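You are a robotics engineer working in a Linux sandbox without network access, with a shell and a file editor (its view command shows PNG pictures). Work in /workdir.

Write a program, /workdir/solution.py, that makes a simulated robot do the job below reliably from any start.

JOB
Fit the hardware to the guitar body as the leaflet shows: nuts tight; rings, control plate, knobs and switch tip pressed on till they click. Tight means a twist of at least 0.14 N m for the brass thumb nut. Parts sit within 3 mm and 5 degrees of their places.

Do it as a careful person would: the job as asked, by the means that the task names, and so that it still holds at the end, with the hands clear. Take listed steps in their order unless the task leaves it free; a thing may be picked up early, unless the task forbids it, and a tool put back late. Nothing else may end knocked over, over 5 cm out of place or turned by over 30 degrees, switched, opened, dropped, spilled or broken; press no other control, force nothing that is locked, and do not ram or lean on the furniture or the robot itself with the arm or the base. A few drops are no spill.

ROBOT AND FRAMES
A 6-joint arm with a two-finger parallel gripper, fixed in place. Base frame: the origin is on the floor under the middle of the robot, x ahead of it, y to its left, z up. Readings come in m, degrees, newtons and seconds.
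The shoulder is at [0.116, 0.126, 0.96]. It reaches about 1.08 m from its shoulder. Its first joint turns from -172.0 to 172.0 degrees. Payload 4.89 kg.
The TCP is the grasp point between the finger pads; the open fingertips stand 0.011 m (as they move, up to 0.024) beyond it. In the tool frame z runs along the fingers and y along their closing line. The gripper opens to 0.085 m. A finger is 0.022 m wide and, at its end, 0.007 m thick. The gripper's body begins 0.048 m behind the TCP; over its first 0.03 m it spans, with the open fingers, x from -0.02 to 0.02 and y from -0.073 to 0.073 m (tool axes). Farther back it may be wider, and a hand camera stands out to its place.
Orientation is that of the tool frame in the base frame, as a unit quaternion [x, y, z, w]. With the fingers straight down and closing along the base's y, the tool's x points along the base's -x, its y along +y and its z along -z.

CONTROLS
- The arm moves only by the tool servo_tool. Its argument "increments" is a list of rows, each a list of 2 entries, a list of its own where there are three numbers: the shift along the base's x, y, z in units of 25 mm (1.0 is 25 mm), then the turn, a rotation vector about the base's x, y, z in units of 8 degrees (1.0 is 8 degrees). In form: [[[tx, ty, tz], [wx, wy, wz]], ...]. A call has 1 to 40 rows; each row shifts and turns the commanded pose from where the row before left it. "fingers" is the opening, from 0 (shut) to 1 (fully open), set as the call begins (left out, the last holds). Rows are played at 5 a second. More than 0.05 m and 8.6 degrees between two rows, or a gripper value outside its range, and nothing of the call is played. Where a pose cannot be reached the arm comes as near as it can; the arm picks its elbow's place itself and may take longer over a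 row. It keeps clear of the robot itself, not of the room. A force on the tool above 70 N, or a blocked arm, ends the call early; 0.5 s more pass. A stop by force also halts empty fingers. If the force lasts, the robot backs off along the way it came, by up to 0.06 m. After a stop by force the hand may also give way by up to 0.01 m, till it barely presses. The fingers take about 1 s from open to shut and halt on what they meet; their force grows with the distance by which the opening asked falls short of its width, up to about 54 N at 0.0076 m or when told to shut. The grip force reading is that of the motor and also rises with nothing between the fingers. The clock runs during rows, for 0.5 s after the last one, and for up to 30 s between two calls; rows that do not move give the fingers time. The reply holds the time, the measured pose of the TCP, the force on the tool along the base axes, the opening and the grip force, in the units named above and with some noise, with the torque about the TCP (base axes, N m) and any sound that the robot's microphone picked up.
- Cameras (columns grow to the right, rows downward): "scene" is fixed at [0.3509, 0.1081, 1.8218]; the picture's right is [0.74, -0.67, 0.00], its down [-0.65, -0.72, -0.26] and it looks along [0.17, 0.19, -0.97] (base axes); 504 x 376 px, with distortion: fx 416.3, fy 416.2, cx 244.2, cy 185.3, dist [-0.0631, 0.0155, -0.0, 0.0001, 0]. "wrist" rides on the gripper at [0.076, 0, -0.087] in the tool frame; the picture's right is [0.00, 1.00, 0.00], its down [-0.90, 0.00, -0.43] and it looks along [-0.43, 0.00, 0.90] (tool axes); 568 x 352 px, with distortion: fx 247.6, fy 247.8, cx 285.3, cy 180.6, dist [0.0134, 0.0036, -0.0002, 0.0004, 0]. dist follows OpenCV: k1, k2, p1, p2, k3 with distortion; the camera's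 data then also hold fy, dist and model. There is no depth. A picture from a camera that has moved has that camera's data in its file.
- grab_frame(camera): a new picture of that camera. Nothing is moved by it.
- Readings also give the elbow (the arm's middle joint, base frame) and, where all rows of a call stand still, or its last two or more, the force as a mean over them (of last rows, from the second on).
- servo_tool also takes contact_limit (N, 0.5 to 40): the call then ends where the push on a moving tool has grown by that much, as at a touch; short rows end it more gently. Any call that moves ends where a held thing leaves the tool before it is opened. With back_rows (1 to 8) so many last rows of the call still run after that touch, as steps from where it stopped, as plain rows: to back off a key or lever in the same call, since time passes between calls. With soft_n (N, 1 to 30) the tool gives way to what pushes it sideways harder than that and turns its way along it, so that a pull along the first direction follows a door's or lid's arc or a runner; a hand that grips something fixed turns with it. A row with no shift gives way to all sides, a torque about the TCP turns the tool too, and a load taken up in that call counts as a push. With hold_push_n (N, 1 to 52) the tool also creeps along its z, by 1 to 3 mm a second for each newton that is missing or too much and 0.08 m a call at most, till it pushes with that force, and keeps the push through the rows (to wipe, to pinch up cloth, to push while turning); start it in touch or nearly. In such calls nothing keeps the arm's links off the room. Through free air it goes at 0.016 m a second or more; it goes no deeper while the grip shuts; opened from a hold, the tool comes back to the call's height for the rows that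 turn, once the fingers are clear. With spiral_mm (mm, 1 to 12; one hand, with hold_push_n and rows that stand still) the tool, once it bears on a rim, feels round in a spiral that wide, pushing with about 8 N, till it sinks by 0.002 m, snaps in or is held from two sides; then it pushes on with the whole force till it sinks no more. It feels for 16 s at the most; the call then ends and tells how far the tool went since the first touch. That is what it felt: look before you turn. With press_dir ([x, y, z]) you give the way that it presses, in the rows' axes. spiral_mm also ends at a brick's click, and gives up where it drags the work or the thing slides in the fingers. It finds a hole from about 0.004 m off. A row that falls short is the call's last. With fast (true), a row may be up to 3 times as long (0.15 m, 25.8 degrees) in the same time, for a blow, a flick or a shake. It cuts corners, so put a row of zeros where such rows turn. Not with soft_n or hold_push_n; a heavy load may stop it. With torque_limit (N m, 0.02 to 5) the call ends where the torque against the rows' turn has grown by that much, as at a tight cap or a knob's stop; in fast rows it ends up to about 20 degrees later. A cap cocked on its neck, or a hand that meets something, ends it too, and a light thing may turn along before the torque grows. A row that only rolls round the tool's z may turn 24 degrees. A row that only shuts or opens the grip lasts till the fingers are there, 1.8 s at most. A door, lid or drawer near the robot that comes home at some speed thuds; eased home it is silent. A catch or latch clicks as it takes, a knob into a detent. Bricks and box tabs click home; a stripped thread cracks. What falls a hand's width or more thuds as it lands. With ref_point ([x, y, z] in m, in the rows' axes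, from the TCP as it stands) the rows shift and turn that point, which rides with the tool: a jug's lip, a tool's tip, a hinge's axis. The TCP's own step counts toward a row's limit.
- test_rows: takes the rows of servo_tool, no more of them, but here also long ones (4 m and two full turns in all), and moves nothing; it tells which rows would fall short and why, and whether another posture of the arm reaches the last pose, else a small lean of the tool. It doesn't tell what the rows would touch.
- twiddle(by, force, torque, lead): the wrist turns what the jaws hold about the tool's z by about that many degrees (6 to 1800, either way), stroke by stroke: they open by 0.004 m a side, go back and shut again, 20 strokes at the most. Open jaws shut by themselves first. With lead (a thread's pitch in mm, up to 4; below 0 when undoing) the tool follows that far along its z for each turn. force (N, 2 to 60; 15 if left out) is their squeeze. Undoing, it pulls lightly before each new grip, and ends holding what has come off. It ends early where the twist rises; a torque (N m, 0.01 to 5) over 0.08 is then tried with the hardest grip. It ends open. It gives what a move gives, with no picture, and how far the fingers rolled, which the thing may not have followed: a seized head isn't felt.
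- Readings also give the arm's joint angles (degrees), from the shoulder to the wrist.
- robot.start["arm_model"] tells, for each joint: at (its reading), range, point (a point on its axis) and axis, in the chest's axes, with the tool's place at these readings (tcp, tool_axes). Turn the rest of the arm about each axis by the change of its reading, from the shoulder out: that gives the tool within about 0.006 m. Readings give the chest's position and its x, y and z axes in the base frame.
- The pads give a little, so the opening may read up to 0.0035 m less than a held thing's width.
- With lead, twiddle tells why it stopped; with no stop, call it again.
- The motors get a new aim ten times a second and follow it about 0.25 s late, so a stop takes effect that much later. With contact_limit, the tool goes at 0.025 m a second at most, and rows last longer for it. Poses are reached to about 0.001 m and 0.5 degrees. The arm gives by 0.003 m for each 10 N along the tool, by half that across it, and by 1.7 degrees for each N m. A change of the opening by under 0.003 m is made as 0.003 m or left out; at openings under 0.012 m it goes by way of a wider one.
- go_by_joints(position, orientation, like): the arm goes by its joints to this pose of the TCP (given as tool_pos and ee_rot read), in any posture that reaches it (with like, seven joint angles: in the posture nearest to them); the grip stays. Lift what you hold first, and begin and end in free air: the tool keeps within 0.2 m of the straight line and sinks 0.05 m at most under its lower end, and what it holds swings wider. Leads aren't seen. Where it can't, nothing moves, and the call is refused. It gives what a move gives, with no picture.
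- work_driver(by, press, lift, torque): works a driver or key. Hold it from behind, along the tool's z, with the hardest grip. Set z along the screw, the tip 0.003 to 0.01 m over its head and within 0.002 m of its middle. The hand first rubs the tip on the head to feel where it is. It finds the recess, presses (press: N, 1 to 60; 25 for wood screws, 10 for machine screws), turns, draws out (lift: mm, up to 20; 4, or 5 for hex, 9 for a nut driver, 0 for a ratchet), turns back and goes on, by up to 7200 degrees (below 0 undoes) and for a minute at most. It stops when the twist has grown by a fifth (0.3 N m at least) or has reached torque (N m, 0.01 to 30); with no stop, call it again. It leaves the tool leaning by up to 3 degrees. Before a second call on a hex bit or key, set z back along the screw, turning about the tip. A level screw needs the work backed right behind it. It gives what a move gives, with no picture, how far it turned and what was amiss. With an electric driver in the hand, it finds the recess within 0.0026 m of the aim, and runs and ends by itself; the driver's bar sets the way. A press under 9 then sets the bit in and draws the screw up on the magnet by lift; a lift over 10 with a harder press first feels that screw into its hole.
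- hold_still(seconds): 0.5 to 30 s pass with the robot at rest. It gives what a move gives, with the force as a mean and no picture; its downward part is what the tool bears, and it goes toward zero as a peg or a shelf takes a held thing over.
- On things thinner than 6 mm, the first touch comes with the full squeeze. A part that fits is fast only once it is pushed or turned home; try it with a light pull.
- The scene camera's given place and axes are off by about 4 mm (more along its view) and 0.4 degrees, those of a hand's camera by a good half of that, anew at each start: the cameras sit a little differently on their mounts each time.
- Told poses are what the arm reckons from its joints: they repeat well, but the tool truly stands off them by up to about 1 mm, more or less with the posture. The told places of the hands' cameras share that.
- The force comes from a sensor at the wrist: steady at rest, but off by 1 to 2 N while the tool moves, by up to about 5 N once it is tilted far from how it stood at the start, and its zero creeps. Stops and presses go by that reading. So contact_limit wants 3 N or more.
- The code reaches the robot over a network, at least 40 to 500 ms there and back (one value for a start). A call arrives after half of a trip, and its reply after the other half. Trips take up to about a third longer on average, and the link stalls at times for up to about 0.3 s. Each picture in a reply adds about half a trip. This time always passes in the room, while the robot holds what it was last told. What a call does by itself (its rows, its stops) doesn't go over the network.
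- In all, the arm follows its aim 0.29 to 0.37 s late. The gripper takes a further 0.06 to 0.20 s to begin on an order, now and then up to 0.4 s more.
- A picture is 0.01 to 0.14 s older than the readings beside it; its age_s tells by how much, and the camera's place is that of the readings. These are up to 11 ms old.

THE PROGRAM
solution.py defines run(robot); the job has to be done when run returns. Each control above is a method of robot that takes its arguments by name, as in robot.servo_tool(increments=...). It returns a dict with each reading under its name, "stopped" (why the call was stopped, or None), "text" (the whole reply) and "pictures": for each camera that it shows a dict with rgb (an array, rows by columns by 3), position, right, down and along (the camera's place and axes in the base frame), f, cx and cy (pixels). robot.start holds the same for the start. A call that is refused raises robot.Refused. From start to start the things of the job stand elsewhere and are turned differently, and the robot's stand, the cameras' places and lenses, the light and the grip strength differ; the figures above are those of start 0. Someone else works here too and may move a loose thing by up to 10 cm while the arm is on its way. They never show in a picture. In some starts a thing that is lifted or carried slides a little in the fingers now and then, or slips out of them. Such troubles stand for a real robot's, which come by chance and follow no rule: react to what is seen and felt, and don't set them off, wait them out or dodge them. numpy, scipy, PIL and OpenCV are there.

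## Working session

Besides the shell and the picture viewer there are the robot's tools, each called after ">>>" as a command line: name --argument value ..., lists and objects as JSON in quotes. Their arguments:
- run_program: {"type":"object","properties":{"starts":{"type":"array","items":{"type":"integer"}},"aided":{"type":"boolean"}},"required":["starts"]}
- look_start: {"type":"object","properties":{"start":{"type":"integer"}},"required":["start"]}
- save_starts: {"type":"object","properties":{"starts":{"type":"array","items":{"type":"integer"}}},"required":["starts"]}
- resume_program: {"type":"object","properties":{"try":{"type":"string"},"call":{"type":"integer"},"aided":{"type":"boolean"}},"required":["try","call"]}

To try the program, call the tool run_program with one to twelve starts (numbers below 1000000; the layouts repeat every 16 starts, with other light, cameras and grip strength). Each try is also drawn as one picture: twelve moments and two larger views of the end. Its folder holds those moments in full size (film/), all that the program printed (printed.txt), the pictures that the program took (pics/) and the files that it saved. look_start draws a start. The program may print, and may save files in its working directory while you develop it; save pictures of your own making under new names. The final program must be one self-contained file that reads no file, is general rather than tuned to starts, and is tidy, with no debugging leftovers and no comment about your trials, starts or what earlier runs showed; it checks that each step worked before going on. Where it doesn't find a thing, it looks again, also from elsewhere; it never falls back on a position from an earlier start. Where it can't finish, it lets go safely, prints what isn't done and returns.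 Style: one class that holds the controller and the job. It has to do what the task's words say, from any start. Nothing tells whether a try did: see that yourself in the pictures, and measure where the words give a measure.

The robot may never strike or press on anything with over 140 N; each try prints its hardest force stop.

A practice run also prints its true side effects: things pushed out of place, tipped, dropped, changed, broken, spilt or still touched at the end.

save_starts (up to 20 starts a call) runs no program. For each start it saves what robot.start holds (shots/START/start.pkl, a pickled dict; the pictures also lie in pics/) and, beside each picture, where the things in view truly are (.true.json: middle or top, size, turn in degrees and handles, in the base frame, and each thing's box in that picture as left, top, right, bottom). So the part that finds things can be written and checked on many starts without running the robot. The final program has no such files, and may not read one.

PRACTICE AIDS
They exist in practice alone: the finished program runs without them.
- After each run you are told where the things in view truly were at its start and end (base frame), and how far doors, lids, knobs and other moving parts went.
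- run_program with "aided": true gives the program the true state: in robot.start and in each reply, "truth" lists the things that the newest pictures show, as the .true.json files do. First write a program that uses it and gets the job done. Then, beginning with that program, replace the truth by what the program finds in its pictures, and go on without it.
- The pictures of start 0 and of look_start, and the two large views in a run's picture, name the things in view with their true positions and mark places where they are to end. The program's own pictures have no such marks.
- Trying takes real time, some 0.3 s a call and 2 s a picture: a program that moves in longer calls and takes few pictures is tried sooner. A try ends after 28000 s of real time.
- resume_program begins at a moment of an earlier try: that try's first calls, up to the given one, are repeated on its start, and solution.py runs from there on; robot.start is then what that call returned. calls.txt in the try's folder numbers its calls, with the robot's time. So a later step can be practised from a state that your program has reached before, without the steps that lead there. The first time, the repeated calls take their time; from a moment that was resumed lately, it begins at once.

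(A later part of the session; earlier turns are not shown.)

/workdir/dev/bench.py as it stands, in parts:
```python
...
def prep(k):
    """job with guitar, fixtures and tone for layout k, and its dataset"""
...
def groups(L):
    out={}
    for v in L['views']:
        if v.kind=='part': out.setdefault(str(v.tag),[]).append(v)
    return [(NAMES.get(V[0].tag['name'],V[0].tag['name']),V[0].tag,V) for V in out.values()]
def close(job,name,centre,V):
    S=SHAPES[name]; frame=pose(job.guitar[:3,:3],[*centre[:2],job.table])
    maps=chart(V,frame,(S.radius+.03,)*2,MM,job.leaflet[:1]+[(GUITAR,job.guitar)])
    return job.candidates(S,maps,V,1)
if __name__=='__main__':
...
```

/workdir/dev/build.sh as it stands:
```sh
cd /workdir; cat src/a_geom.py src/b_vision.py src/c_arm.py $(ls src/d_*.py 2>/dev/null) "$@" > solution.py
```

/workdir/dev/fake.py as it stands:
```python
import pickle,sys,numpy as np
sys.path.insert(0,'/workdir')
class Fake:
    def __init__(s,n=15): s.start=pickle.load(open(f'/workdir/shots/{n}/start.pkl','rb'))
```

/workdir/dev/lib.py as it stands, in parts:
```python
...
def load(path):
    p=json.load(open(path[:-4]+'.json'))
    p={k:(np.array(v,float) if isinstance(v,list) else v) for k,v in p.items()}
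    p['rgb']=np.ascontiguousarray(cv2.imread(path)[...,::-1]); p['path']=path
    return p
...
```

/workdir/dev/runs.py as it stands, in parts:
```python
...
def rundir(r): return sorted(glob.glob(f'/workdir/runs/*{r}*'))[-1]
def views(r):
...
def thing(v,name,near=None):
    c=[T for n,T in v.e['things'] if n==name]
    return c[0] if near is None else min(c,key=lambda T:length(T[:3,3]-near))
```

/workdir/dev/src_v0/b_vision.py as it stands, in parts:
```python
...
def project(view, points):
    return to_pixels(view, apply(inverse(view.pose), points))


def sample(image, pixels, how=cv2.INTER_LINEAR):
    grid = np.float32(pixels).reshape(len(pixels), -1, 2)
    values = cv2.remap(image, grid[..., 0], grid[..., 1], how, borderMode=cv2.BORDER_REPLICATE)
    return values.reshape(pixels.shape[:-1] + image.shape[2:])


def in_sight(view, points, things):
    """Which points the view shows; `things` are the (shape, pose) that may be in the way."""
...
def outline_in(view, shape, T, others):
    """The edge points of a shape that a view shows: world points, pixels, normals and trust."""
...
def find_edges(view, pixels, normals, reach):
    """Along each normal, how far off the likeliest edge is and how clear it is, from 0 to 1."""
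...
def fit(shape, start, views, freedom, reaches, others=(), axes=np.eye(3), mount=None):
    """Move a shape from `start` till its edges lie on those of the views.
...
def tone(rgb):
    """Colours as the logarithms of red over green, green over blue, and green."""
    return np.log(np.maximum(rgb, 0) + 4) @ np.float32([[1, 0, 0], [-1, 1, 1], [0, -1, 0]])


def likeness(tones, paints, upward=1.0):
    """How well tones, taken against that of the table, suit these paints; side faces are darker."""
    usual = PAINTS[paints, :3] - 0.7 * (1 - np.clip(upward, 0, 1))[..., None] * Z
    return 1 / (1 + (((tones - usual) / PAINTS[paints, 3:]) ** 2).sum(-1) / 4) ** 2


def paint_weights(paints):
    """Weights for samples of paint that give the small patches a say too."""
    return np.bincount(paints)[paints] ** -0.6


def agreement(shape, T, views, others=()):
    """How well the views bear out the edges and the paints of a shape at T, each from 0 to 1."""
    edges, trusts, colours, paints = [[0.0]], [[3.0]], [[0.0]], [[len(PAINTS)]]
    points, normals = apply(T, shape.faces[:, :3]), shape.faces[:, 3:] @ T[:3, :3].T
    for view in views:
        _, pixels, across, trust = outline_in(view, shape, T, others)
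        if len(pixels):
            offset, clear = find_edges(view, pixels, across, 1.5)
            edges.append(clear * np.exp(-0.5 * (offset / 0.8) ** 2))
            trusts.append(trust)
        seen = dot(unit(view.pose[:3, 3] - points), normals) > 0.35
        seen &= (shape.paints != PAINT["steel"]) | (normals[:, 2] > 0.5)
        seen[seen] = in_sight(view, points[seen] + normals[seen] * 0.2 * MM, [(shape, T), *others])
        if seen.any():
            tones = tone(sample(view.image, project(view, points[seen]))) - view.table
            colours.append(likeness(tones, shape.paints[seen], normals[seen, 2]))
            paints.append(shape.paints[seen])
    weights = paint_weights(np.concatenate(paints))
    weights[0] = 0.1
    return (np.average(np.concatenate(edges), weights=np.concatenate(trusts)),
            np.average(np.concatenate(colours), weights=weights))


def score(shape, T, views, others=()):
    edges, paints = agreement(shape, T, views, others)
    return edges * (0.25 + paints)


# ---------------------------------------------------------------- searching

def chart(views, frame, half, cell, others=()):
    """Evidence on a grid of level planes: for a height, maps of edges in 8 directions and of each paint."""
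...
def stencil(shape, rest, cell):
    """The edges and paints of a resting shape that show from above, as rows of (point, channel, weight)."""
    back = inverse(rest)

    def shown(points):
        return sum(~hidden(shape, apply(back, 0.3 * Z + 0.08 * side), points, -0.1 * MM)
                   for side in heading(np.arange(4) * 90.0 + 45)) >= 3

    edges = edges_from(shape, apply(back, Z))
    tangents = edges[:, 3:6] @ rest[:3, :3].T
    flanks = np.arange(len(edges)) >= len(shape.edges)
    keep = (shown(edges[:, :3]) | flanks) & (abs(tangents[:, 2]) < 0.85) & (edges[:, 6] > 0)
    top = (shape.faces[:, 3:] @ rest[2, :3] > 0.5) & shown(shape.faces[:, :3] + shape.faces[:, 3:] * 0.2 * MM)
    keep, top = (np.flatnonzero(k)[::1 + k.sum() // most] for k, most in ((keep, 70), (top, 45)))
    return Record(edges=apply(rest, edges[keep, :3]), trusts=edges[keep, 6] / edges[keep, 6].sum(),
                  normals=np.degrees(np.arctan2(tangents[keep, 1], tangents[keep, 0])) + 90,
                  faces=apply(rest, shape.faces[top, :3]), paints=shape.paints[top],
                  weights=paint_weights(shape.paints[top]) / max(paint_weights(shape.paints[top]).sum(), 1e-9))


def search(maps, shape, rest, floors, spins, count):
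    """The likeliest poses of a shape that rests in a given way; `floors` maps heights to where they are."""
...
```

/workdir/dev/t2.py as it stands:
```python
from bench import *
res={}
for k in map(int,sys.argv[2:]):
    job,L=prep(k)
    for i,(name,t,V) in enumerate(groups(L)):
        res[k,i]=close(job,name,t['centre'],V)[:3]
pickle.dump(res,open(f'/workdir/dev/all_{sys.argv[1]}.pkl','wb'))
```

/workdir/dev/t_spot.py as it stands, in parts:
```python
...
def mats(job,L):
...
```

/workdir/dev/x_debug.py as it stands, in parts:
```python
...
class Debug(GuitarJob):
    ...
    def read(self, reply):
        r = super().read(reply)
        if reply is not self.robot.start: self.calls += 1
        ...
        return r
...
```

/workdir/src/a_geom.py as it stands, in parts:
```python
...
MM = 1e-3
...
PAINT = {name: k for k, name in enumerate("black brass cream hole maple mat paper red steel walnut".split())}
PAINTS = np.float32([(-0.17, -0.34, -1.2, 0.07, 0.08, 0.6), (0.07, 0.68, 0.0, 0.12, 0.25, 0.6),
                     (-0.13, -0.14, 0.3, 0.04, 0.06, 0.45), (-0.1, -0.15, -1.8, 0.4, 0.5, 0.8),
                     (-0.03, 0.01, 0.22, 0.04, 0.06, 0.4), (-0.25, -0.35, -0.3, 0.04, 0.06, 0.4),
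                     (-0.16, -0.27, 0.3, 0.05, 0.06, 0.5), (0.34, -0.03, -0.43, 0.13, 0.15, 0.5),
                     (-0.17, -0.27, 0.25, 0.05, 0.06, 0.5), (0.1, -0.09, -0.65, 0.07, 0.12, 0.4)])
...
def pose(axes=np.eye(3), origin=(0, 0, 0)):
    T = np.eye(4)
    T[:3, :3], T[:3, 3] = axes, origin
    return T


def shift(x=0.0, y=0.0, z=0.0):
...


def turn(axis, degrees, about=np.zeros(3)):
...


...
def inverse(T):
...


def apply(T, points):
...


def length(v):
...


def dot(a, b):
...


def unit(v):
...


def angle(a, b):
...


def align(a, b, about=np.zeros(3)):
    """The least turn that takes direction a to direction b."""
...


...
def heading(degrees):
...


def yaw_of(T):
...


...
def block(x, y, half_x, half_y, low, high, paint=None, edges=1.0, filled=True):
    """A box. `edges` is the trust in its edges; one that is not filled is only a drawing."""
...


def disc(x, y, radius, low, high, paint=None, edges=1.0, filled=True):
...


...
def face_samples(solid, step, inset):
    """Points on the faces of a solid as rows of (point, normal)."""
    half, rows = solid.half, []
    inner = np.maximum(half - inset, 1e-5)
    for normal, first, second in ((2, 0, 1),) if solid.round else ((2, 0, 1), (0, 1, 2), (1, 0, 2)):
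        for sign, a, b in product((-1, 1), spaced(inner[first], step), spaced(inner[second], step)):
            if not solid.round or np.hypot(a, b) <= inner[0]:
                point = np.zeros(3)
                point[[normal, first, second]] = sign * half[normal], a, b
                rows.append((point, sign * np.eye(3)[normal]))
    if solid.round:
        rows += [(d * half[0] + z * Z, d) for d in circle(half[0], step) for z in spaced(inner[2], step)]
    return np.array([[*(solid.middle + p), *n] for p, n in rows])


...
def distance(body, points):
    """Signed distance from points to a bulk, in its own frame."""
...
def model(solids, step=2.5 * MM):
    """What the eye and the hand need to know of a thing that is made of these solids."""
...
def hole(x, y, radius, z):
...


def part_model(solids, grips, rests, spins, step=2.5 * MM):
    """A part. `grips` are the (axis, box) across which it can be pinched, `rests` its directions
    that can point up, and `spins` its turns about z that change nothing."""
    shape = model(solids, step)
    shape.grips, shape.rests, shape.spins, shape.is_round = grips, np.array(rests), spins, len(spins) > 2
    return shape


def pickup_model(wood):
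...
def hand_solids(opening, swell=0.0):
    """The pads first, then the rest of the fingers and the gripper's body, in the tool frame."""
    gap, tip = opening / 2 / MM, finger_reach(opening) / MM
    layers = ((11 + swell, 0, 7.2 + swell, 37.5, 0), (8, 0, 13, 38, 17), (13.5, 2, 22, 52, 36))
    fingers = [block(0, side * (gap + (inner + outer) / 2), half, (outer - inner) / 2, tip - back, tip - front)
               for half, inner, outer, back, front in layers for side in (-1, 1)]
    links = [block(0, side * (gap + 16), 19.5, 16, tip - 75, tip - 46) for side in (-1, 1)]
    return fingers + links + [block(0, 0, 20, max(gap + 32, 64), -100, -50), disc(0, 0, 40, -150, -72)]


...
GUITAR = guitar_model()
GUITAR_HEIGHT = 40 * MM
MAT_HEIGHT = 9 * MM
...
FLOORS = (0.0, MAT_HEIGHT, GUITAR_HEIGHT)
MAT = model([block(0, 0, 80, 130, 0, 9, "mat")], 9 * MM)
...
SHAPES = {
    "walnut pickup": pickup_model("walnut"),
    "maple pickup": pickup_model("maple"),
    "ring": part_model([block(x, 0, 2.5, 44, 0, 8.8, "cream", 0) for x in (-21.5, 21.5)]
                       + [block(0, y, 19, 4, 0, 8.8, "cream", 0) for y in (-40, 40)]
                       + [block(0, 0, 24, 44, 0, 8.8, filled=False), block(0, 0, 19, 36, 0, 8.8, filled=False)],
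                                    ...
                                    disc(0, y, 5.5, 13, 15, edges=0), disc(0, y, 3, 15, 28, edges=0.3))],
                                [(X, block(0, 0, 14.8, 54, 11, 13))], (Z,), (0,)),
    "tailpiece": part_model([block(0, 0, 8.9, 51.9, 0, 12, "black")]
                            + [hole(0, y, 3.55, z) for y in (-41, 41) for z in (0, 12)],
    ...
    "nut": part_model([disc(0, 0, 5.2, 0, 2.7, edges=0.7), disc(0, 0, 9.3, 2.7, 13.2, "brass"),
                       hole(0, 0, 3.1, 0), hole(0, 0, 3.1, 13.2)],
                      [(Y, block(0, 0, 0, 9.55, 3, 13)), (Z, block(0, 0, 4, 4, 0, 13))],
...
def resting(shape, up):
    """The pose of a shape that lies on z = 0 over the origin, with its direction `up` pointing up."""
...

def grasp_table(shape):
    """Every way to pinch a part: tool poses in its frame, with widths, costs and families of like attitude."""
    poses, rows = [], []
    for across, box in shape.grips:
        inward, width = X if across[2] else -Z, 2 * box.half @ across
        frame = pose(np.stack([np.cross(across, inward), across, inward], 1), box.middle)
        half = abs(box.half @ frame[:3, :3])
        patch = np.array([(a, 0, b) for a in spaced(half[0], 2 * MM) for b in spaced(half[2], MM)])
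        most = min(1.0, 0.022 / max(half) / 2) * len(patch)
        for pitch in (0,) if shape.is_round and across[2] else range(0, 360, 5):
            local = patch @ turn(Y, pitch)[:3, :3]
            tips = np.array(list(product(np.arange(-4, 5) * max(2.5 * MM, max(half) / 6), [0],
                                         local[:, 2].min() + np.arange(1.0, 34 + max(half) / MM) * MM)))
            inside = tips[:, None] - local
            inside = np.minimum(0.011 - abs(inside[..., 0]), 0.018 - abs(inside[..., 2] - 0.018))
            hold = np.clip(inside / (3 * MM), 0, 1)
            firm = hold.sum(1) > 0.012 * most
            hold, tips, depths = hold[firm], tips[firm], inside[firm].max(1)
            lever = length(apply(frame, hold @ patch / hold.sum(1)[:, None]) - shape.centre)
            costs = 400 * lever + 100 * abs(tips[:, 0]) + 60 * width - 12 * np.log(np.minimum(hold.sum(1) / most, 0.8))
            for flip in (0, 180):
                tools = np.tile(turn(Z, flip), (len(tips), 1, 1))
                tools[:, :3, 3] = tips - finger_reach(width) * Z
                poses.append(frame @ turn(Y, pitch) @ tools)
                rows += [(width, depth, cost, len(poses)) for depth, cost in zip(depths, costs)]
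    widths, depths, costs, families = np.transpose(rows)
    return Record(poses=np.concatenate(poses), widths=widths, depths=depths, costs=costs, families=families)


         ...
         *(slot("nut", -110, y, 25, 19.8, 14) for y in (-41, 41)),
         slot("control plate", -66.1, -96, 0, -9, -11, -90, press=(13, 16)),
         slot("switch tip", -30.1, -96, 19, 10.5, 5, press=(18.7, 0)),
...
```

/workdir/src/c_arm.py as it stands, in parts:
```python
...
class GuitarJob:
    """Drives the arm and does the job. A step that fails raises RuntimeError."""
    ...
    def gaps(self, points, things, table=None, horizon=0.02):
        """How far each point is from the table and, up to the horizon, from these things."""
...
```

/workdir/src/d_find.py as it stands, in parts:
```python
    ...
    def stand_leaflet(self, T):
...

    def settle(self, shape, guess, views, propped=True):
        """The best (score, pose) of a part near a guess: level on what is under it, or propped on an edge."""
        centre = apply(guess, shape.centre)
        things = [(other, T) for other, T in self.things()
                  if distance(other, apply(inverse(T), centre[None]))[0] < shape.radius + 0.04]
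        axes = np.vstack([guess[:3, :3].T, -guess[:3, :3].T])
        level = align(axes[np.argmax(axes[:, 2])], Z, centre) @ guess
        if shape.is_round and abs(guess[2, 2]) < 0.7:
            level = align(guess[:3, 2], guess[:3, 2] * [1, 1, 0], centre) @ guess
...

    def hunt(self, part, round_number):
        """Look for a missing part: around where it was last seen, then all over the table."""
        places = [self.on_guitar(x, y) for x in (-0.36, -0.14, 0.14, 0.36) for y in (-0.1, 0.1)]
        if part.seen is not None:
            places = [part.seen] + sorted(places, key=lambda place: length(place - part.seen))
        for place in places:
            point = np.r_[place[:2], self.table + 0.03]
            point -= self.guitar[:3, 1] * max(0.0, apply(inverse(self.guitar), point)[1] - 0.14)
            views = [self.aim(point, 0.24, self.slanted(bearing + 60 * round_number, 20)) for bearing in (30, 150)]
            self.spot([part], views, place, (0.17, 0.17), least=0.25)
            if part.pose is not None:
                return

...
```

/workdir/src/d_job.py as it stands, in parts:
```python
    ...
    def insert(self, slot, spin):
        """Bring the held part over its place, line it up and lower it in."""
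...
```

```bash
cd /workdir; cp -r src dev/src_v1; python - <<'E'
p='src/b_vision.py'; s=open(p).read()
a=s.index('def likeness('); b=s.index('# ---------------------------------------------------------------- searching')
s=s[:a]+'''def likeness(tones, paints, upward=1.0):
    """How well tones, taken against that of the table, suit these paints; side faces are darker and vary more."""
    side = 1 - np.clip(upward, 0, 1)[..., None]
    off = (tones - PAINTS[paints, :3] - side * np.float32([0.04, 0.08, -0.75])) / PAINTS[paints, 3:] / (1 + 0.7 * side)
    return 1 / (1 + dot(off, off) / 4) ** 2


def edge_match(shape, T, views, others=()):
    """How well the views bear out the edges of a shape at T, from 0 to 1."""
    found, sought = 0.0, 3.0
    for view in views:
        _, pixels, normals, trust = outline_in(view, shape, T, others)
        if len(pixels):
            offset, clear = find_edges(view, pixels, normals, 1.5)
            found += trust @ (clear * np.exp(-0.5 * (offset / 0.8) ** 2))
            sought += trust.sum()
    return found / sought


def paint_match(shape, T, views, others=()):
    """How well the views bear out its paints, from 0 to 1. A hole has to be darker than the face around it."""
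    points, normals = apply(T, shape.faces[:, :3]), shape.faces[:, 3:] @ T[:3, :3].T
    found, sought = np.zeros((2, len(PAINTS)))
    for view in views:
        seen = dot(unit(view.pose[:3, 3] - points), normals) > 0.35
        seen &= (shape.paints != PAINT["steel"]) | (normals[:, 2] > 0.5)
        seen[seen] = in_sight(view, points[seen] + normals[seen] * 0.2 * MM, [(shape, T), *others])
        if seen.any():
            paints, facing = shape.paints[seen], normals[seen]
            tones = tone(sample(view.image, project(view, points[seen]))) - view.table
            suits, weights = likeness(tones, paints, facing[:, 2]), np.clip(facing[:, 2], 0.3, 1)
            holes = paints == PAINT["hole"]
            around = ~holes & (facing @ facing[np.argmax(holes)] > 0.9)
            if around.any():
                suits[holes] = np.clip((np.median(tones[around, 2]) - tones[holes, 2]) / 0.6, 0, 1)
                weights[holes] = 3.0
            found += np.bincount(paints, suits * weights, len(PAINTS))
            sought += np.bincount(paints, weights, len(PAINTS))
    if not sought.any():
        return 0.0
    return np.exp(np.average(np.log(found / np.maximum(sought, 1e-9) + 0.03), weights=sought ** 0.3))


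def score(shape, T, views, others=()):
    return edge_match(shape, T, views, others) * (0.15 + paint_match(shape, T, views, others))


'''+s[b:]
s=s.replace('''    return Record(edges=apply(rest, edges[keep, :3]), trusts''','''    weights = np.bincount(shape.paints[top], minlength=len(PAINTS))[shape.paints[top]] ** -0.6
    return Record(edges=apply(rest, edges[keep, :3]), trusts''').replace('''                  faces=apply(rest, shape.faces[top, :3]), paints=shape.paints[top],
                  weights=paint_weights(shape.paints[top]) / max(paint_weights(shape.paints[top]).sum(), 1e-9))''','''                  faces=apply(rest, shape.faces[top, :3]), paints=shape.paints[top],
                  weights=weights / max(weights.sum(), 1e-9))''')
open(p,'w').write(s)

p='src/a_geom.py'; s=open(p).read()
s=s.replace('''    for normal, first, second in ((2, 0, 1),) if solid.round else ((2, 0, 1), (0, 1, 2), (1, 0, 2)):''','''    for normal, first, second in ((2, 0, 1), (0, 1, 2), (1, 0, 2))[:1 if solid.round or not half[2] else 3]:''')
s=s.replace('''    """A part. `grips` are the (axis, box) across which it can be pinched, `rests` its directions
    that can point up, and `spins` its turns about z that change nothing."""
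    shape = model(solids, step)
    shape.grips, shape.rests, shape.spins, shape.is_round = grips, np.array(rests), spins, len(spins) > 2
''','''    """A part. `grips` are the (axis, box) across which it can be pinched, `rests` its directions
    that can point up, the usual ones first, and `spins` its turns about z that change nothing."""
    shape = model(solids, step)
    shape.grips, shape.rests, shape.spins, shape.is_round = grips, unit(np.array(rests)), spins, len(spins) > 2
    shape.ups = np.array([turn(Z, spin)[:3, :3] @ up for up in shape.rests for spin in spins])
    shape.doubts = np.repeat([0.0, 0.02, 0.05, 0.05, 0.05][:len(rests)], len(spins))
''')
s=s.replace('''[(X, block(0, 0, 14.8, 54, 11, 13))], (Z,), (0,)),''','''[(X, block(0, 0, 14.8, 54, 11, 13))],
                                [Z] + [(side * x, 0, z) for x, z in ((79, -62), (92, 40)) for side in (-1, 1)], (0,)),''')
s=s.replace('''hole(0, 0, 3.1, 0), hole(0, 0, 3.1, 13.2)]''','''*(disc(0, 0, 3.1, z, z, filled=False) for z in (0, 13.2))]''')
s=s.replace('-96, 0, -9, -11, -90','-96, 0, -8, -11, -90')
s=s.replace('''block(0, 0, 20, max(gap + 32, 64), -100, -50), disc(0, 0, 40, -150, -72)]''','''block(0, 0, 20, max(gap + 32, 64), -100, -50), disc(0, 0, 44, -110, -74),
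                              disc(0, 0, 50, -170, -110)]''')
s=s.replace("@ T\n\n\n\n\ndef grasp_table","@ T\n\n\ndef grasp_table")
open(p,'w').write(s)

p='src/d_find.py'; s=open(p).read()
a=s.index('    def settle('); b=s.index('    def hunt(')
s=s[:a]+'''    def settle(self, shape, guess, views, floor=None):
        """The (score, pose) of a part near a guess: level on a floor of this height, or else propped up."""
        centre = apply(guess, shape.centre)
        things = [(other, T) for other, T in self.things()
                  if distance(other, apply(inverse(T), centre[None]))[0] < shape.radius + 0.04]
        if floor is None:
            T = fit(shape, guess, views, (4, 4, 3, 10, 10, 6), (5, 4, 3, 2, 1.5, 1.2), things)
        else:
            T = levelled(shape, guess)
            T[2, 3] += self.table + floor - apply(T, shape.skin)[:, 2].min()
            T = fit(shape, T, views, (4, 4, 0.15, 0.05, 0.05, 6), (4, 3, 2, 1.5, 1.2), things)
        points, k = apply(T, shape.skin), np.argmax(shape.ups @ T[2, :3])
        amiss, doubt = abs(self.gaps(points, things).min()), shape.doubts[k]
        if floor is None:
            amiss = max(amiss, self.gaps(points, things, -1.0).min())
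            doubt += 0.05 + 0.005 * max(angle(shape.ups[k], T[2, :3]) - 45, 0)
        return score(shape, T, views, things) - doubt - 60 * max(amiss - 1.5 * MM, 0), T

    def lie(self, shape, guess, views):
        """The best (score, pose) of a part near a guess, on any floor or with one end up on an edge."""
        level, centre = levelled(shape, guess), apply(guess, shape.centre)
        points = apply(level, shape.skin)
        lowest = points[:, 2].min() - self.table
        trials = [self.settle(shape, guess, views, floor) for floor in FLOORS if abs(floor - lowest) < 0.015]
        for side in heading(np.arange(4) * 90 + yaw_of(level @ turn(Z, 90 * (abs(level[2, 0]) > 0.7)))):
            slope = np.degrees(np.arctan2(MAT_HEIGHT, 0.8 * np.ptp(points @ side)))
            T = turn(np.cross(side, Z), min(slope, 25), centre) @ level
            T[2, 3] += self.table + GUITAR_HEIGHT * (lowest > 0.03) - apply(T, shape.skin)[:, 2].min()
            if self.gaps(apply(T, shape.skin), self.things(), -1.0).min() < 5 * MM:
                trials.append(self.settle(shape, T, views))
        return best_of(trials)

    def polish(self, shape, trial, views):
        """Try a part's other ways round, and shifts and tilts of it, for as long as one of them fits better."""
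        for _ in range(3):
            value, T = trial
            points, centre = apply(T, shape.skin), apply(T, shape.centre)
            top, lowest = np.r_[centre[:2], points[:, 2].max()], points[:, 2].min() - self.table
            is_level = np.abs(levelled(shape, T) - T).max() < 0.02
            floor = min(FLOORS, key=lambda height: abs(height - lowest)) if is_level else None
            guesses = [T @ turn(axis, 180, shape.centre) for axis in (X, Y, Z)[:1 if shape.is_round else 3]]
            guesses += [T @ shift(y=y * MM) for y in (-10, 10) if not shape.is_round]
            trials = [self.settle(shape, guess, views, floor) for guess in guesses]
            trials += [self.settle(shape, turn(axis, 8, top) @ T, views) for axis in heading(np.arange(6) * 60)]
            if not is_level:
                trials += [self.settle(shape, shift(*step) @ T, views) for step in 3 * MM * heading(np.arange(3) * 120)]
                trials += [self.settle(shape, T, views, floor) for floor in FLOORS if abs(floor - lowest) < 8 * MM]
            if best_of(trials)[0] < value + 0.015:
                break
            trial = best_of(trials)
        return trial

    def candidates(self, shape, maps, views, count):
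        """The (score, pose) of places on a chart where a part may lie, the best first."""
        grid, floors, found = apply(maps.frame, maps.points[::2, ::2]), {}, []
        for height in FLOORS:
            above, under = (self.gaps(grid + (height + z) * Z, self.things()) for z in (7 * MM, 0))
            floors[height] = cv2.resize(np.float32((above > 2 * MM) & (under < 7 * MM)), maps.points.shape[1::-1])
        for up in shape.rests:
            if sum(value > 0.45 for value, _ in found) >= count:
                break
            is_even = abs(up[2]) > 0.99
            spins = np.arange(0, 180 if is_even and len(shape.spins) == 2 else 360, min(15, 0.17 / shape.radius))
            guesses = search(maps, shape, resting(shape, up), floors, [0] if shape.is_round and is_even else spins, 2 + count)
            trials = [self.settle(shape, T, views, apply(T, shape.skin)[:, 2].min() - self.table) for T in guesses]
            found += [self.lie(shape, T, views) for _, T in ranked(trials)[:1 + count]]
        return ranked(found)

    def chart_around(self, views, middle, half, cell):
        """A chart of a rectangle of the table that is square to the guitar."""
        frame = pose(self.guitar[:3, :3], [*middle[:2], self.table])
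        return chart(views, frame, half, cell, self.leaflet[:1] + [(GUITAR, self.guitar)])

    def spot(self, parts, views, middle, half, least=0.15):
        """Look for these parts within a rectangle of the table; the clearest finds are taken first."""
        maps = self.chart_around(views, middle, half, 1.5 * MM)
        names = [part.name for part in parts]
        finds = [(value, T, name) for name in dict.fromkeys(names)
                 for value, T in self.candidates(SHAPES[name], maps, views, names.count(name))]
        for value, T, name in ranked(finds):
            centre = apply(T, SHAPES[name].centre)
            for part in [part for part in parts if part.name == name and part.pose is None][:1]:
                is_new = value > 0.4 or all(length(centre - place) > 0.012 for place in part.mistaken)
                if value > least and is_new and self.gaps(centre[None], self.things())[0] > 2 * MM:
                    part.pose, part.seen = T, centre

'''+s[b:]
open(p,'w').write(s)
p='src/a_geom.py'; s=open(p).read()
s=s.replace('''def grasp_table(''','''def levelled(shape, T):
    """The pose turned about its centre till the shape lies in the nearest of its rests."""
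    up = shape.ups[np.argmax(shape.ups @ T[2, :3])]
    if shape.is_round and abs(up[2]) < 0.5:
        up = unit(T[2, :3] * [1, 1, 0])
    return align(T[:3, :3] @ up, Z, apply(T, shape.centre)) @ T


def ranked(trials):
    """Trials, each a tuple that begins with a score, the best first."""
    return sorted(trials, key=lambda trial: -trial[0])


def best_of(trials):
    return ranked([*trials, (-1.0, None)])[0]


def grasp_table(''')
open(p,'w').write(s)
E
bash dev/build.sh; cd dev; python - <<'E'
s=open('bench.py').read()
s=s.replace("    return job.candidates(S,maps,V,1)","    return ranked([job.polish(S,t,V) for t in job.candidates(S,maps,V,1)[:2]])")
open('bench.py','w').write(s)
E
cat > t3.py <<'E'
from bench import *
res={**pickle.load(open('all_a.pkl','rb')),**pickle.load(open('all_b.pkl','rb'))}
sc={}
for k in range(16):
    job,L=prep(k)
    for i,(n,t,V) in enumerate(groups(L)):
        S=SHAPES[n]; v,T=res[k,i][0]; d=length(apply(T,S.centre)-t['centre'])*1e3; a=angle(T[:3,2],Z)
        if d>30 and v>.4: continue
        if d>3 or abs(a-t['tilt'])>3 or v<.3: print('BAD',k,i,n,'%.2f d%.1f'%(v,d),t['tilt'],round(a)); continue
        sc.setdefault(n,[]).append(v)
        if t['tilt']==90: print(k,n[:4],'%.2f flip %.2f'%(v,job.settle(S,T@turn(X,180,S.centre),V,apply(T,S.skin)[:,2].min()-job.table)[0]),end='; ')
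for n in sc: print(n,np.round(np.percentile(sc[n],[0,10,50]),2))
E
time (python t2.py a 0 1 2 3 4 5 6 7 & python t2.py b 8 9 10 11 12 13 14 15; wait); python t3.py
```

```text
BAD 0 4 nut 0.23 d1.4 0 0
0 swit 0.65 flip 0.63; 1 swit 0.53 flip 0.49; 2 swit 0.71 flip 0.67; BAD 3 4 nut 0.00 d28.4 0 90
3 swit 0.61 flip 0.33; 4 knob 0.53 flip 0.47; 4 nut 0.45 flip 0.33; 4 swit 0.53 flip 0.55; BAD 5 7 switch tip 0.08 d39.5 90 0
6 brid 0.44 flip 0.17; BAD 6 7 switch tip 0.67 d0.8 90 94
7 swit 0.57 flip 0.33; BAD 8 1 walnut pickup 0.67 d3.2 11 11
8 brid 0.42 flip 0.27; 8 swit 0.66 flip 0.55; 9 swit 0.68 flip 0.67; 10 nut 0.40 flip 0.35; 10 swit 0.71 flip 0.62; BAD 11 7 switch tip 0.63 d1.0 90 86
12 swit 0.52 flip 0.47; 13 swit 0.81 flip 0.67; 14 knob 0.57 flip 0.53; 14 swit 0.59 flip 0.54; 15 swit 0.74 flip 0.61; walnut pickup [0.4  0.52 0.61]
ring [0.7  0.82 0.87]
maple pickup [0.5  0.53 0.62]
bridge [0.42 0.47 0.64]
tailpiece [0.56 0.62 0.7 ]
knob [0.53 0.64 0.79]
nut [0.35 0.42 0.53]
control plate [0.55 0.63 0.7 ]
switch tip [0.52 0.53 0.65]
real	4m18.253s
user	8m30.028s
sys	0m0.904s
```

```bash
cd /workdir; python - <<'E'
p='src/d_find.py'; s=open(p).read()
s=s.replace('''            doubt += 0.05 + 0.005 * max(angle(shape.ups[k], T[2, :3]) - 45, 0)
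''','''            doubt += 0.04 + 0.005 * max(angle(shape.ups[k], T[2, :3]) - 45, 0) + 0.1 * is_level(shape, T)
''')
s=s.replace('''            is_level = np.abs(levelled(shape, T) - T).max() < 0.02
            floor = min(FLOORS, key=lambda height: abs(height - lowest)) if is_level else None
''','''            floor = min(FLOORS, key=lambda height: abs(height - lowest)) if is_level(shape, T) else None
''').replace("            if not is_level:\n","            if floor is None:\n")
open(p,'w').write(s)
p='src/a_geom.py'; s=open(p).read()
s=s.replace('''def ranked(''','''def is_level(shape, T):
    return length(apply(levelled(shape, T), shape.skin) - apply(T, shape.skin)).max() < 1.5 * MM


def ranked(''')
open(p,'w').write(s)
E
bash dev/build.sh; cd dev; cat >> runs.py <<'E'

from fake import Fake
def job_at(v,without=None):
    """a job that knows what the run knew at a view; `without` = (name, near) is left out"""
    job=GuitarJob(Fake()); job.tone=v.e['tone']; job.mats=[]
    skip=thing(v,*without) if without and any(n==without[0] for n,_ in v.e['things']) else None
    for n,T in v.e['things']:
        if n=='guitar': job.guitar=T; job.table=T[2,3]-.04
        elif n=='mat': job.mats.append((MAT,T))
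        elif n=='leaflet': job.stand_leaflet(T)
        elif T is not skip: [p for p in job.parts if p.name==n and p.pose is None][0].pose=T
    return job
def locates(r):
    """groups of calls that belong to one close look: (name, centre, calls)"""
    import re
    V=views(r); out=[]
    for l in open(rundir(r)+'/log.txt'):
        m=re.match(r"\[(\d+) t\d+\]    cand ([a-z ]+) \['(\S+) \[([^\]]*)\] t(\d+)",l)
        if m:
            c=int(m[1]); calls=[]
            while c in V.info and 'locate' in V.info[c]['why'][-3:] and 'hunt' not in V.info[c]['why'] and len(calls)<3: calls.insert(0,c); c-=2
            if calls: out.append((m[2],np.array(eval(m[4])),calls,float(m[3]),int(m[5])))
    return V,out
E
cat > t5.py <<'E'
from runs import *
import time
for r in sys.argv[2:]:
    V,G=locates(r)
    for name,centre,calls,v0,t0 in G:
        if not any(name.startswith(x) for x in sys.argv[1].split(',')): continue
        W=[V[c] for c in calls]; job=job_at(W[-1],(name,centre)); S=SHAPES[name]
        maps=job.chart_around(W,centre,(S.radius+.03,)*2,MM)
        v,T=best_of([job.polish(S,t,W) for t in job.candidates(S,maps,W,1)[:2]])
        if T is None: print(r,calls,name,'none'); continue
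        f=job.settle(S,T@turn(X,180,S.centre),W,apply(T,S.skin)[:,2].min()-job.table if is_level(S,T) else None)[0]
        print(r[4:],calls[-1],name[:6],'was %.2f t%d now %.2f t%d flip %.2f'%(v0,t0,v,angle(T[:3,2],Z),f),np.round(apply(T,S.centre),3),flush=True)
E
python t5.py sw,knob,nut,bri,con 015_start0 015_start2 > k.txt & python t5.py sw,knob,nut,bri,con 015_start4 015_start6 | awk '!s[$1 $3 $5 $6 $11 $12]++' | head -50; wait; awk '!s[$1 $3 $6 $12 $13]++' k.txt
```

```text
start4 203 bridge was 0.38 t15 now 0.68 t15 flip 0.42 [0.284 0.752 0.754]
start4 242 bridge was 0.66 t21 now 0.78 t21 flip 0.54 [0.538 0.519 0.789]
start4 264 bridge was 0.81 t0 now 0.79 t0 flip 0.30 [0.383 0.688 0.756]
start4 296 nut was 0.28 t90 now 0.37 t90 flip 0.20 [0.37  0.583 0.749]
start4 318 nut was 0.43 t90 now 0.46 t90 flip 0.39 [0.368 0.618 0.758]
start4 338 nut was 0.46 t0 now 0.54 t0 flip 0.39 [0.415 0.559 0.786]
start4 384 nut was 0.47 t0 now 0.57 t0 flip 0.37 [0.455 0.758 0.746]
start4 424 contro was 0.66 t0 now 0.63 t0 flip 0.22 [0.342 0.704 0.764]
start4 428 contro was 0.80 t0 now 0.73 t0 flip 0.03 [0.341 0.703 0.764]
start4 448 contro was 0.80 t0 now 0.77 t0 flip 0.04 [0.343 0.704 0.764]
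start4 468 contro was 0.81 t0 now 0.77 t0 flip 0.03 [0.343 0.704 0.764]
start4 538 switch was 0.41 t90 now 0.55 t90 flip 0.26 [0.32  0.535 0.746]
start4 561 switch was 0.53 t90 now 0.61 t89 flip 0.29 [0.295 0.553 0.755]
start4 581 switch was 0.29 t0 now 0.55 t0 flip 0.11 [0.392 0.524 0.789]
start4 626 knob was 0.29 t0 now 0.80 t0 flip 0.12 [0.193 0.595 0.757]
start4 670 knob was 0.63 t89 now 0.73 t89 flip 0.72 [0.155 0.647 0.749]
start4 680 knob was 0.29 t90 now 0.57 t90 flip 0.20 [0.155 0.647 0.749]
start4 700 knob was 0.48 t179 now 0.49 t170 flip 0.09 [0.205 0.647 0.758]
start4 719 knob was 0.30 t89 now 0.53 t90 flip 0.19 [0.209 0.648 0.758]
start4 735 knob was 0.48 t179 now 0.43 t171 flip 0.09 [0.212 0.645 0.757]
start4 755 knob was 0.28 t89 now 0.50 t90 flip 0.18 [0.211 0.645 0.758]
start4 794 knob was 0.38 t179 now 0.36 t179 flip 0.10 [0.472 0.354 0.748]
start4 803 knob was 0.42 t179 now 0.38 t179 flip 0.10 [0.472 0.354 0.748]
start4 812 knob was 0.40 t179 now 0.36 t179 flip 0.10 [0.472 0.354 0.748]
start6 272 bridge was 0.61 t89 now 0.57 t89 flip 0.29 [0.414 0.687 0.745]
start6 293 bridge was 0.36 t90 now 0.42 t89 flip 0.43 [0.41  0.638 0.791]
start6 301 bridge was 0.38 t90 now 0.42 t90 flip 0.39 [0.412 0.64  0.791]
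start6 318 bridge was 0.78 t179 now 0.81 t179 flip 0.24 [0.855 0.156 0.755]
start6 339 bridge was 0.29 t89 now 0.41 t90 flip 0.35 [0.848 0.159 0.791]
start6 366 nut was 0.58 t0 now 0.58 t0 flip 0.39 [0.558 0.617 0.754]
start6 411 nut was 0.45 t0 now 0.55 t0 flip 0.34 [0.496 0.789 0.745]
start6 430 nut was 0.62 t0 now 0.65 t0 flip 0.38 [0.527 0.729 0.754]
start6 471 contro was 0.80 t0 now 0.74 t0 flip 0.10 [0.458 0.582 0.763]
start6 489 contro was 0.21 t0 now 0.60 t128 flip 0.19 [0.469 0.578 0.758]
start6 501 contro was 0.18 t0 now 0.71 t128 flip 0.22 [0.469 0.578 0.758]
start6 513 contro was 0.16 t0 now 0.64 t128 flip 0.28 [0.469 0.578 0.758]
start6 645 switch was 0.49 t90 now 0.60 t90 flip 0.25 [0.596 0.633 0.753]
start6 665 switch was 0.22 t90 now 0.42 t0 flip 0.08 [0.563 0.515 0.788]
start6 673 switch was 0.28 t0 now 0.38 t0 flip 0.06 [0.563 0.515 0.788]
start6 677 switch was 0.25 t0 now 0.39 t0 flip 0.07 [0.563 0.515 0.788]
start6 685 switch was 0.28 t0 now 0.54 t0 flip 0.09 [0.563 0.515 0.788]
start6 714 switch was 0.16 t89 now 0.20 t0 flip 0.11 [0.607 0.353 0.788]
start6 734 knob was 0.38 t0 now 0.77 t0 flip 0.12 [0.395 0.513 0.746]
start6 765 knob was 0.19 t64 now 0.26 t114 flip 0.22 [0.583 0.366 0.792]
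start6 771 knob was 0.40 t0 now 0.80 t0 flip 0.12 [0.378 0.597 0.755]
start6 808 knob was 0.29 t0 now 0.32 t120 flip 0.31 [0.571 0.38  0.792]
start6 836 knob was 0.39 t88 now 0.27 t97 flip 0.10 [0.544 0.381 0.789]
start6 853 knob was 0.43 t0 now 0.73 t0 flip 0.10 [0.475 0.412 0.746]
start6 890 knob was 0.42 t89 now 0.15 t107 flip 0.07 [0.556 0.393 0.789]
start6 907 knob was 0.39 t4 now 0.72 t0 flip 0.12 [0.527 0.415 0.786]
start0 213 bridge was 0.58 t0 now 0.61 t0 flip 0.30 [0.341 0.653 0.756]
start0 244 nut was 0.54 t0 now 0.66 t0 flip 0.40 [0.422 0.681 0.746]
start0 296 nut was 0.62 t0 now 0.72 t0 flip 0.45 [0.42  0.534 0.755]
start0 340 contro was 0.75 t0 now 0.72 t0 flip 0.40 [0.294 0.528 0.764]
start0 358 contro was 0.80 t0 now 0.75 t0 flip 0.11 [0.293 0.53  0.764]
start0 430 switch was 0.53 t89 now 0.69 t90 flip 0.29 [0.242 0.444 0.746]
start0 452 switch was 0.48 t89 now 0.65 t90 flip 0.35 [0.266 0.461 0.755]
start0 470 switch was 0.63 t179 now 0.77 t179 flip 0.38 [0.262 0.458 0.758]
start0 533 switch was 0.60 t179 now 0.69 t179 flip 0.35 [0.262 0.457 0.758]
start0 542 knob was 0.35 t0 now 0.84 t0 flip 0.14 [0.306 0.419 0.757]
start0 581 knob was 0.24 t94 now 0.31 t97 flip 0.24 [0.368 0.296 0.75 ]
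start0 587 knob was 0.39 t0 now 0.86 t0 flip 0.12 [0.42  0.591 0.757]
start0 620 knob was 0.40 t9 now 0.51 t1 flip -0.06 [0.405 0.317 0.792]
start0 652 knob was 0.31 t13 now 0.48 t3 flip -0.06 [0.404 0.318 0.792]
start2 303 bridge was 0.71 t0 now 0.71 t0 flip 0.27 [0.356 0.803 0.755]
start2 334 nut was 0.61 t0 now 0.67 t0 flip 0.42 [0.317 0.703 0.755]
start2 351 nut was 0.51 t0 now 0.57 t0 flip 0.35 [0.431 0.876 0.746]
start2 397 nut was 0.63 t0 now 0.67 t0 flip 0.44 [0.318 0.701 0.755]
start2 443 contro was 0.77 t0 now 0.74 t0 flip 0.03 [0.351 0.624 0.763]
start2 463 contro was 0.75 t0 now 0.73 t0 flip 0.07 [0.343 0.655 0.764]
start2 501 contro was 0.84 t0 now 0.81 t0 flip 0.08 [0.342 0.656 0.763]
start2 545 switch was 0.49 t90 now 0.64 t90 flip 0.26 [0.255 0.622 0.754]
start2 562 switch was 0.61 t179 now 0.68 t179 flip 0.34 [0.259 0.629 0.758]
start2 571 switch was 0.56 t179 now 0.71 t179 flip 0.33 [0.258 0.629 0.758]
start2 643 knob was 0.40 t0 now 0.66 t0 flip 0.11 [0.24  0.718 0.747]
start2 682 knob was 0.45 t0 now 0.68 t0 flip 0.10 [0.3   0.776 0.747]
```

```bash
cd /workdir; for s in 0 6 4; do awk '/insert maple/{f=1} /fill ring/{f=0} f' runs/015_start$s/log.txt | grep "lower\|push\|inspect\|guitar" | tail -7| cut -c1-150; echo; done; grep -h "inspect.*True" runs/015*/log.txt runs/014*/log.txt | awk '{$1="";$2="";$3=""; print}' | sort | grep "pick\|ring\|contr\|tail\|bri" | cut -c1-70 | tr '\n' ';'
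```

```text
[71 t152]    guitar [0.3, 0.8, 0.0, 0.0, 0.0, -0.0] [0.43]
[73 t153]    guitar [0.2, -0.1, 0.0, -0.0, -0.0, 0.0] [0.4]
[80 t163]    lower [0.2, 0.8, 2.0, 0.2, 0.1] -> [-0.1, 0.0, -0.4, 0.0, 0.1] touch F [-0.3, -0.2, -0.5]
[81 t181]    push {'hold_push_n': 12, 'spiral_mm': 2, 'press_dir': [0, 0, -1]} [-0.8, -2.4, -11.5, 0.3, -0.3] F [0.4, -1.5, 7.0]
[85 t187]    lower [-0.8, -2.6, -11.4, 0.2, -0.2] -> [-0.7, -2.6, -11.5, 0.2, -0.4] touch F [-0.1, 1.0, 0.2]
[91 t197]    guitar [-0.8, -1.9, -0.1, -0.0, -0.0, -0.8] [0.47]
[91 t197] inspect maple pickup True 0.60 [-0.1, 0.4, 0.7, -0.0, -0.5, -0.7]

[94 t222]    guitar [-0.0, 0.0, -0.0, 0.0, 0.0, -0.0] [0.67]
[96 t224]    guitar [-0.1, 0.2, -0.0, 0.0, -0.0, 0.1] [0.59]
[103 t234]    lower [-0.1, 1.0, 2.7, 0.3, 0.1] -> [0.2, -0.4, -0.0, -0.2, -0.3] touch F [-0.1, -0.4, -0.4]
[104 t252]    push {'hold_push_n': 12, 'spiral_mm': 2, 'press_dir': [0, 0, -1]} [-2.4, -2.2, -11.0, 0.6, -0.1] F [-0.5, -2.0, 7.8]
[107 t256]    lower [-1.9, -3.2, -11.2, 0.5, -0.1] -> [-1.8, -3.1, -11.2, 0.5, -0.1] touch F [0.7, 0.5, 1.3]
[113 t267]    guitar [-1.5, -1.5, 0.0, 0.0, 0.0, -0.3] [0.46]
[113 t267] inspect maple pickup True 0.51 [-0.6, -0.5, 0.7, 0.1, -0.2, -0.7]

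[73 t170]    guitar [0.1, 0.8, 0.0, 0.0, -0.0, 0.0] [0.53]
[75 t172]    guitar [0.3, -0.3, 0.1, -0.0, -0.0, -0.1] [0.47]
[82 t184]    lower [0.1, 0.4, 2.2, 0.0, -0.0] -> [1.3, 0.4, -9.8, 0.1, -0.1] touch F [1.0, -0.8, -0.2]
[83 t202]    push {'hold_push_n': 12, 'spiral_mm': 2, 'press_dir': [0, 0, -1]} [-0.6, -0.2, -12.7, 0.1, 0.1] F [-0.0, -0.8, 7.8]
[86 t206]    lower [-0.1, -0.4, -12.7, 0.1, 0.1] -> [-0.1, -0.4, -12.7, 0.1, 0.1] free F [0.2, -0.2, 3.9]
[93 t218]    guitar [-2.3, -0.4, 0.0, -0.0, 0.0, 0.1] [0.55]
[93 t218] inspect maple pickup True 0.64 [0.8, -0.2, 0.6, -0.3, -1.0, 0.5]

   bridge True 0.60 [-0.1, -0.1, 0.4, -0.1, 0.5, -0.1];   bridge True 0.61 [0.3, -0.2, -0.1, 0.2, 0.4, 0.1];   bridge True 0.64 [-0.4, -0.1, -0.1, 0.0, -0.1, 0.3];   bridge True 0.65 [-0.1, 0.1, 0.1, 0.0, -1.1, 0.0];   control plate True 0.75 [-0.1, 0.1, -1.4, -0.0, -0.9, 0.2];   control plate True 0.76 [0.2, -0.5, -0.9, 0.1, -0.7, -0.6];   control plate True 0.76 [0.3, -0.5, -0.6, -0.1, -0.9, -0.4];   maple pickup True 0.51 [-0.6, -0.5, 0.7, 0.1, -0.2, -0.7];   maple pickup True 0.60 [-0.1, 0.4, 0.7, -0.0, -0.5, -0.7];   maple pickup True 0.63 [0.0, 0.1, 0.6, 0.6, -0.1, 0.0];   maple pickup True 0.64 [0.8, -0.2, 0.6, -0.3, -1.0, 0.5];   ring True 0.76 [1.0, -0.4, -0.1, -0.1, -0.4, -0.0];   ring True 0.84 [0.7, -0.2, 0.2, -0.0, -0.0, 0.2];   ring True 0.86 [-0.0, 0.1, -1.5, -0.0, 0.1, 0.5];   ring True 0.91 [1.2, -0.0, 0.4, -0.3, 0.0, 0.2];   ring True 0.94 [0.3, -0.1, -0.4, -0.0, -0.1, 0.2];   ring True 0.95 [0.4, 0.2, -0.4, 0.1, -0.1, -0.0];   ring True 0.96 [0.2, -0.5, -0.3, -0.2, -0.5, 0.2];   ring True 0.96 [0.4, 0.5, -0.6, 0.1, -0.2, -0.4];   ring True 0.99 [0.5, 0.1, -0.1, -0.2, -0.1, -0.3];   ring True 1.00 [-0.1, -0.2, -0.5, -0.1, -0.2, -0.0];   ring True 1.00 [0.4, 0.4, -0.4,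 -0.1, -0.1, -0.1];   tailpiece True 0.51 [0.0, -0.8, -0.3, 0.0, 0.5, 0.4];   tailpiece True 0.58 [0.9, -0.8, -0.2, 0.1, -1.6, 0.1];   tailpiece True 0.61 [0.5, -0.6, -1.3, 0.1, -2.0, 0.3];   tailpiece True 0.63 [0.3, -0.8, -0.6, 0.1, -2.0, 0.3];   tailpiece True 0.64 [0.6, -0.1, -0.2, 0.1, 0.3, 0.3];   walnut pickup True 0.40 [-0.6, 0.1, 0.3, 0.1, 0.2, 0.5];   walnut pickup True 0.65 [-0.2, 0.4, 1.4, -0.1, -0.1, 0.0];   walnut pickup True 0.65 [0.3, -0.4, 0.5, 0.2, -0.3, -0.2];   walnut pickup True 0.73 [-0.3, 0.3, 0.8, -0.2, -0.0, 0.1];   walnut pickup True 0.76 [0.1, 0.3, 0.9, 0.1, -0.3, -0.1];
```

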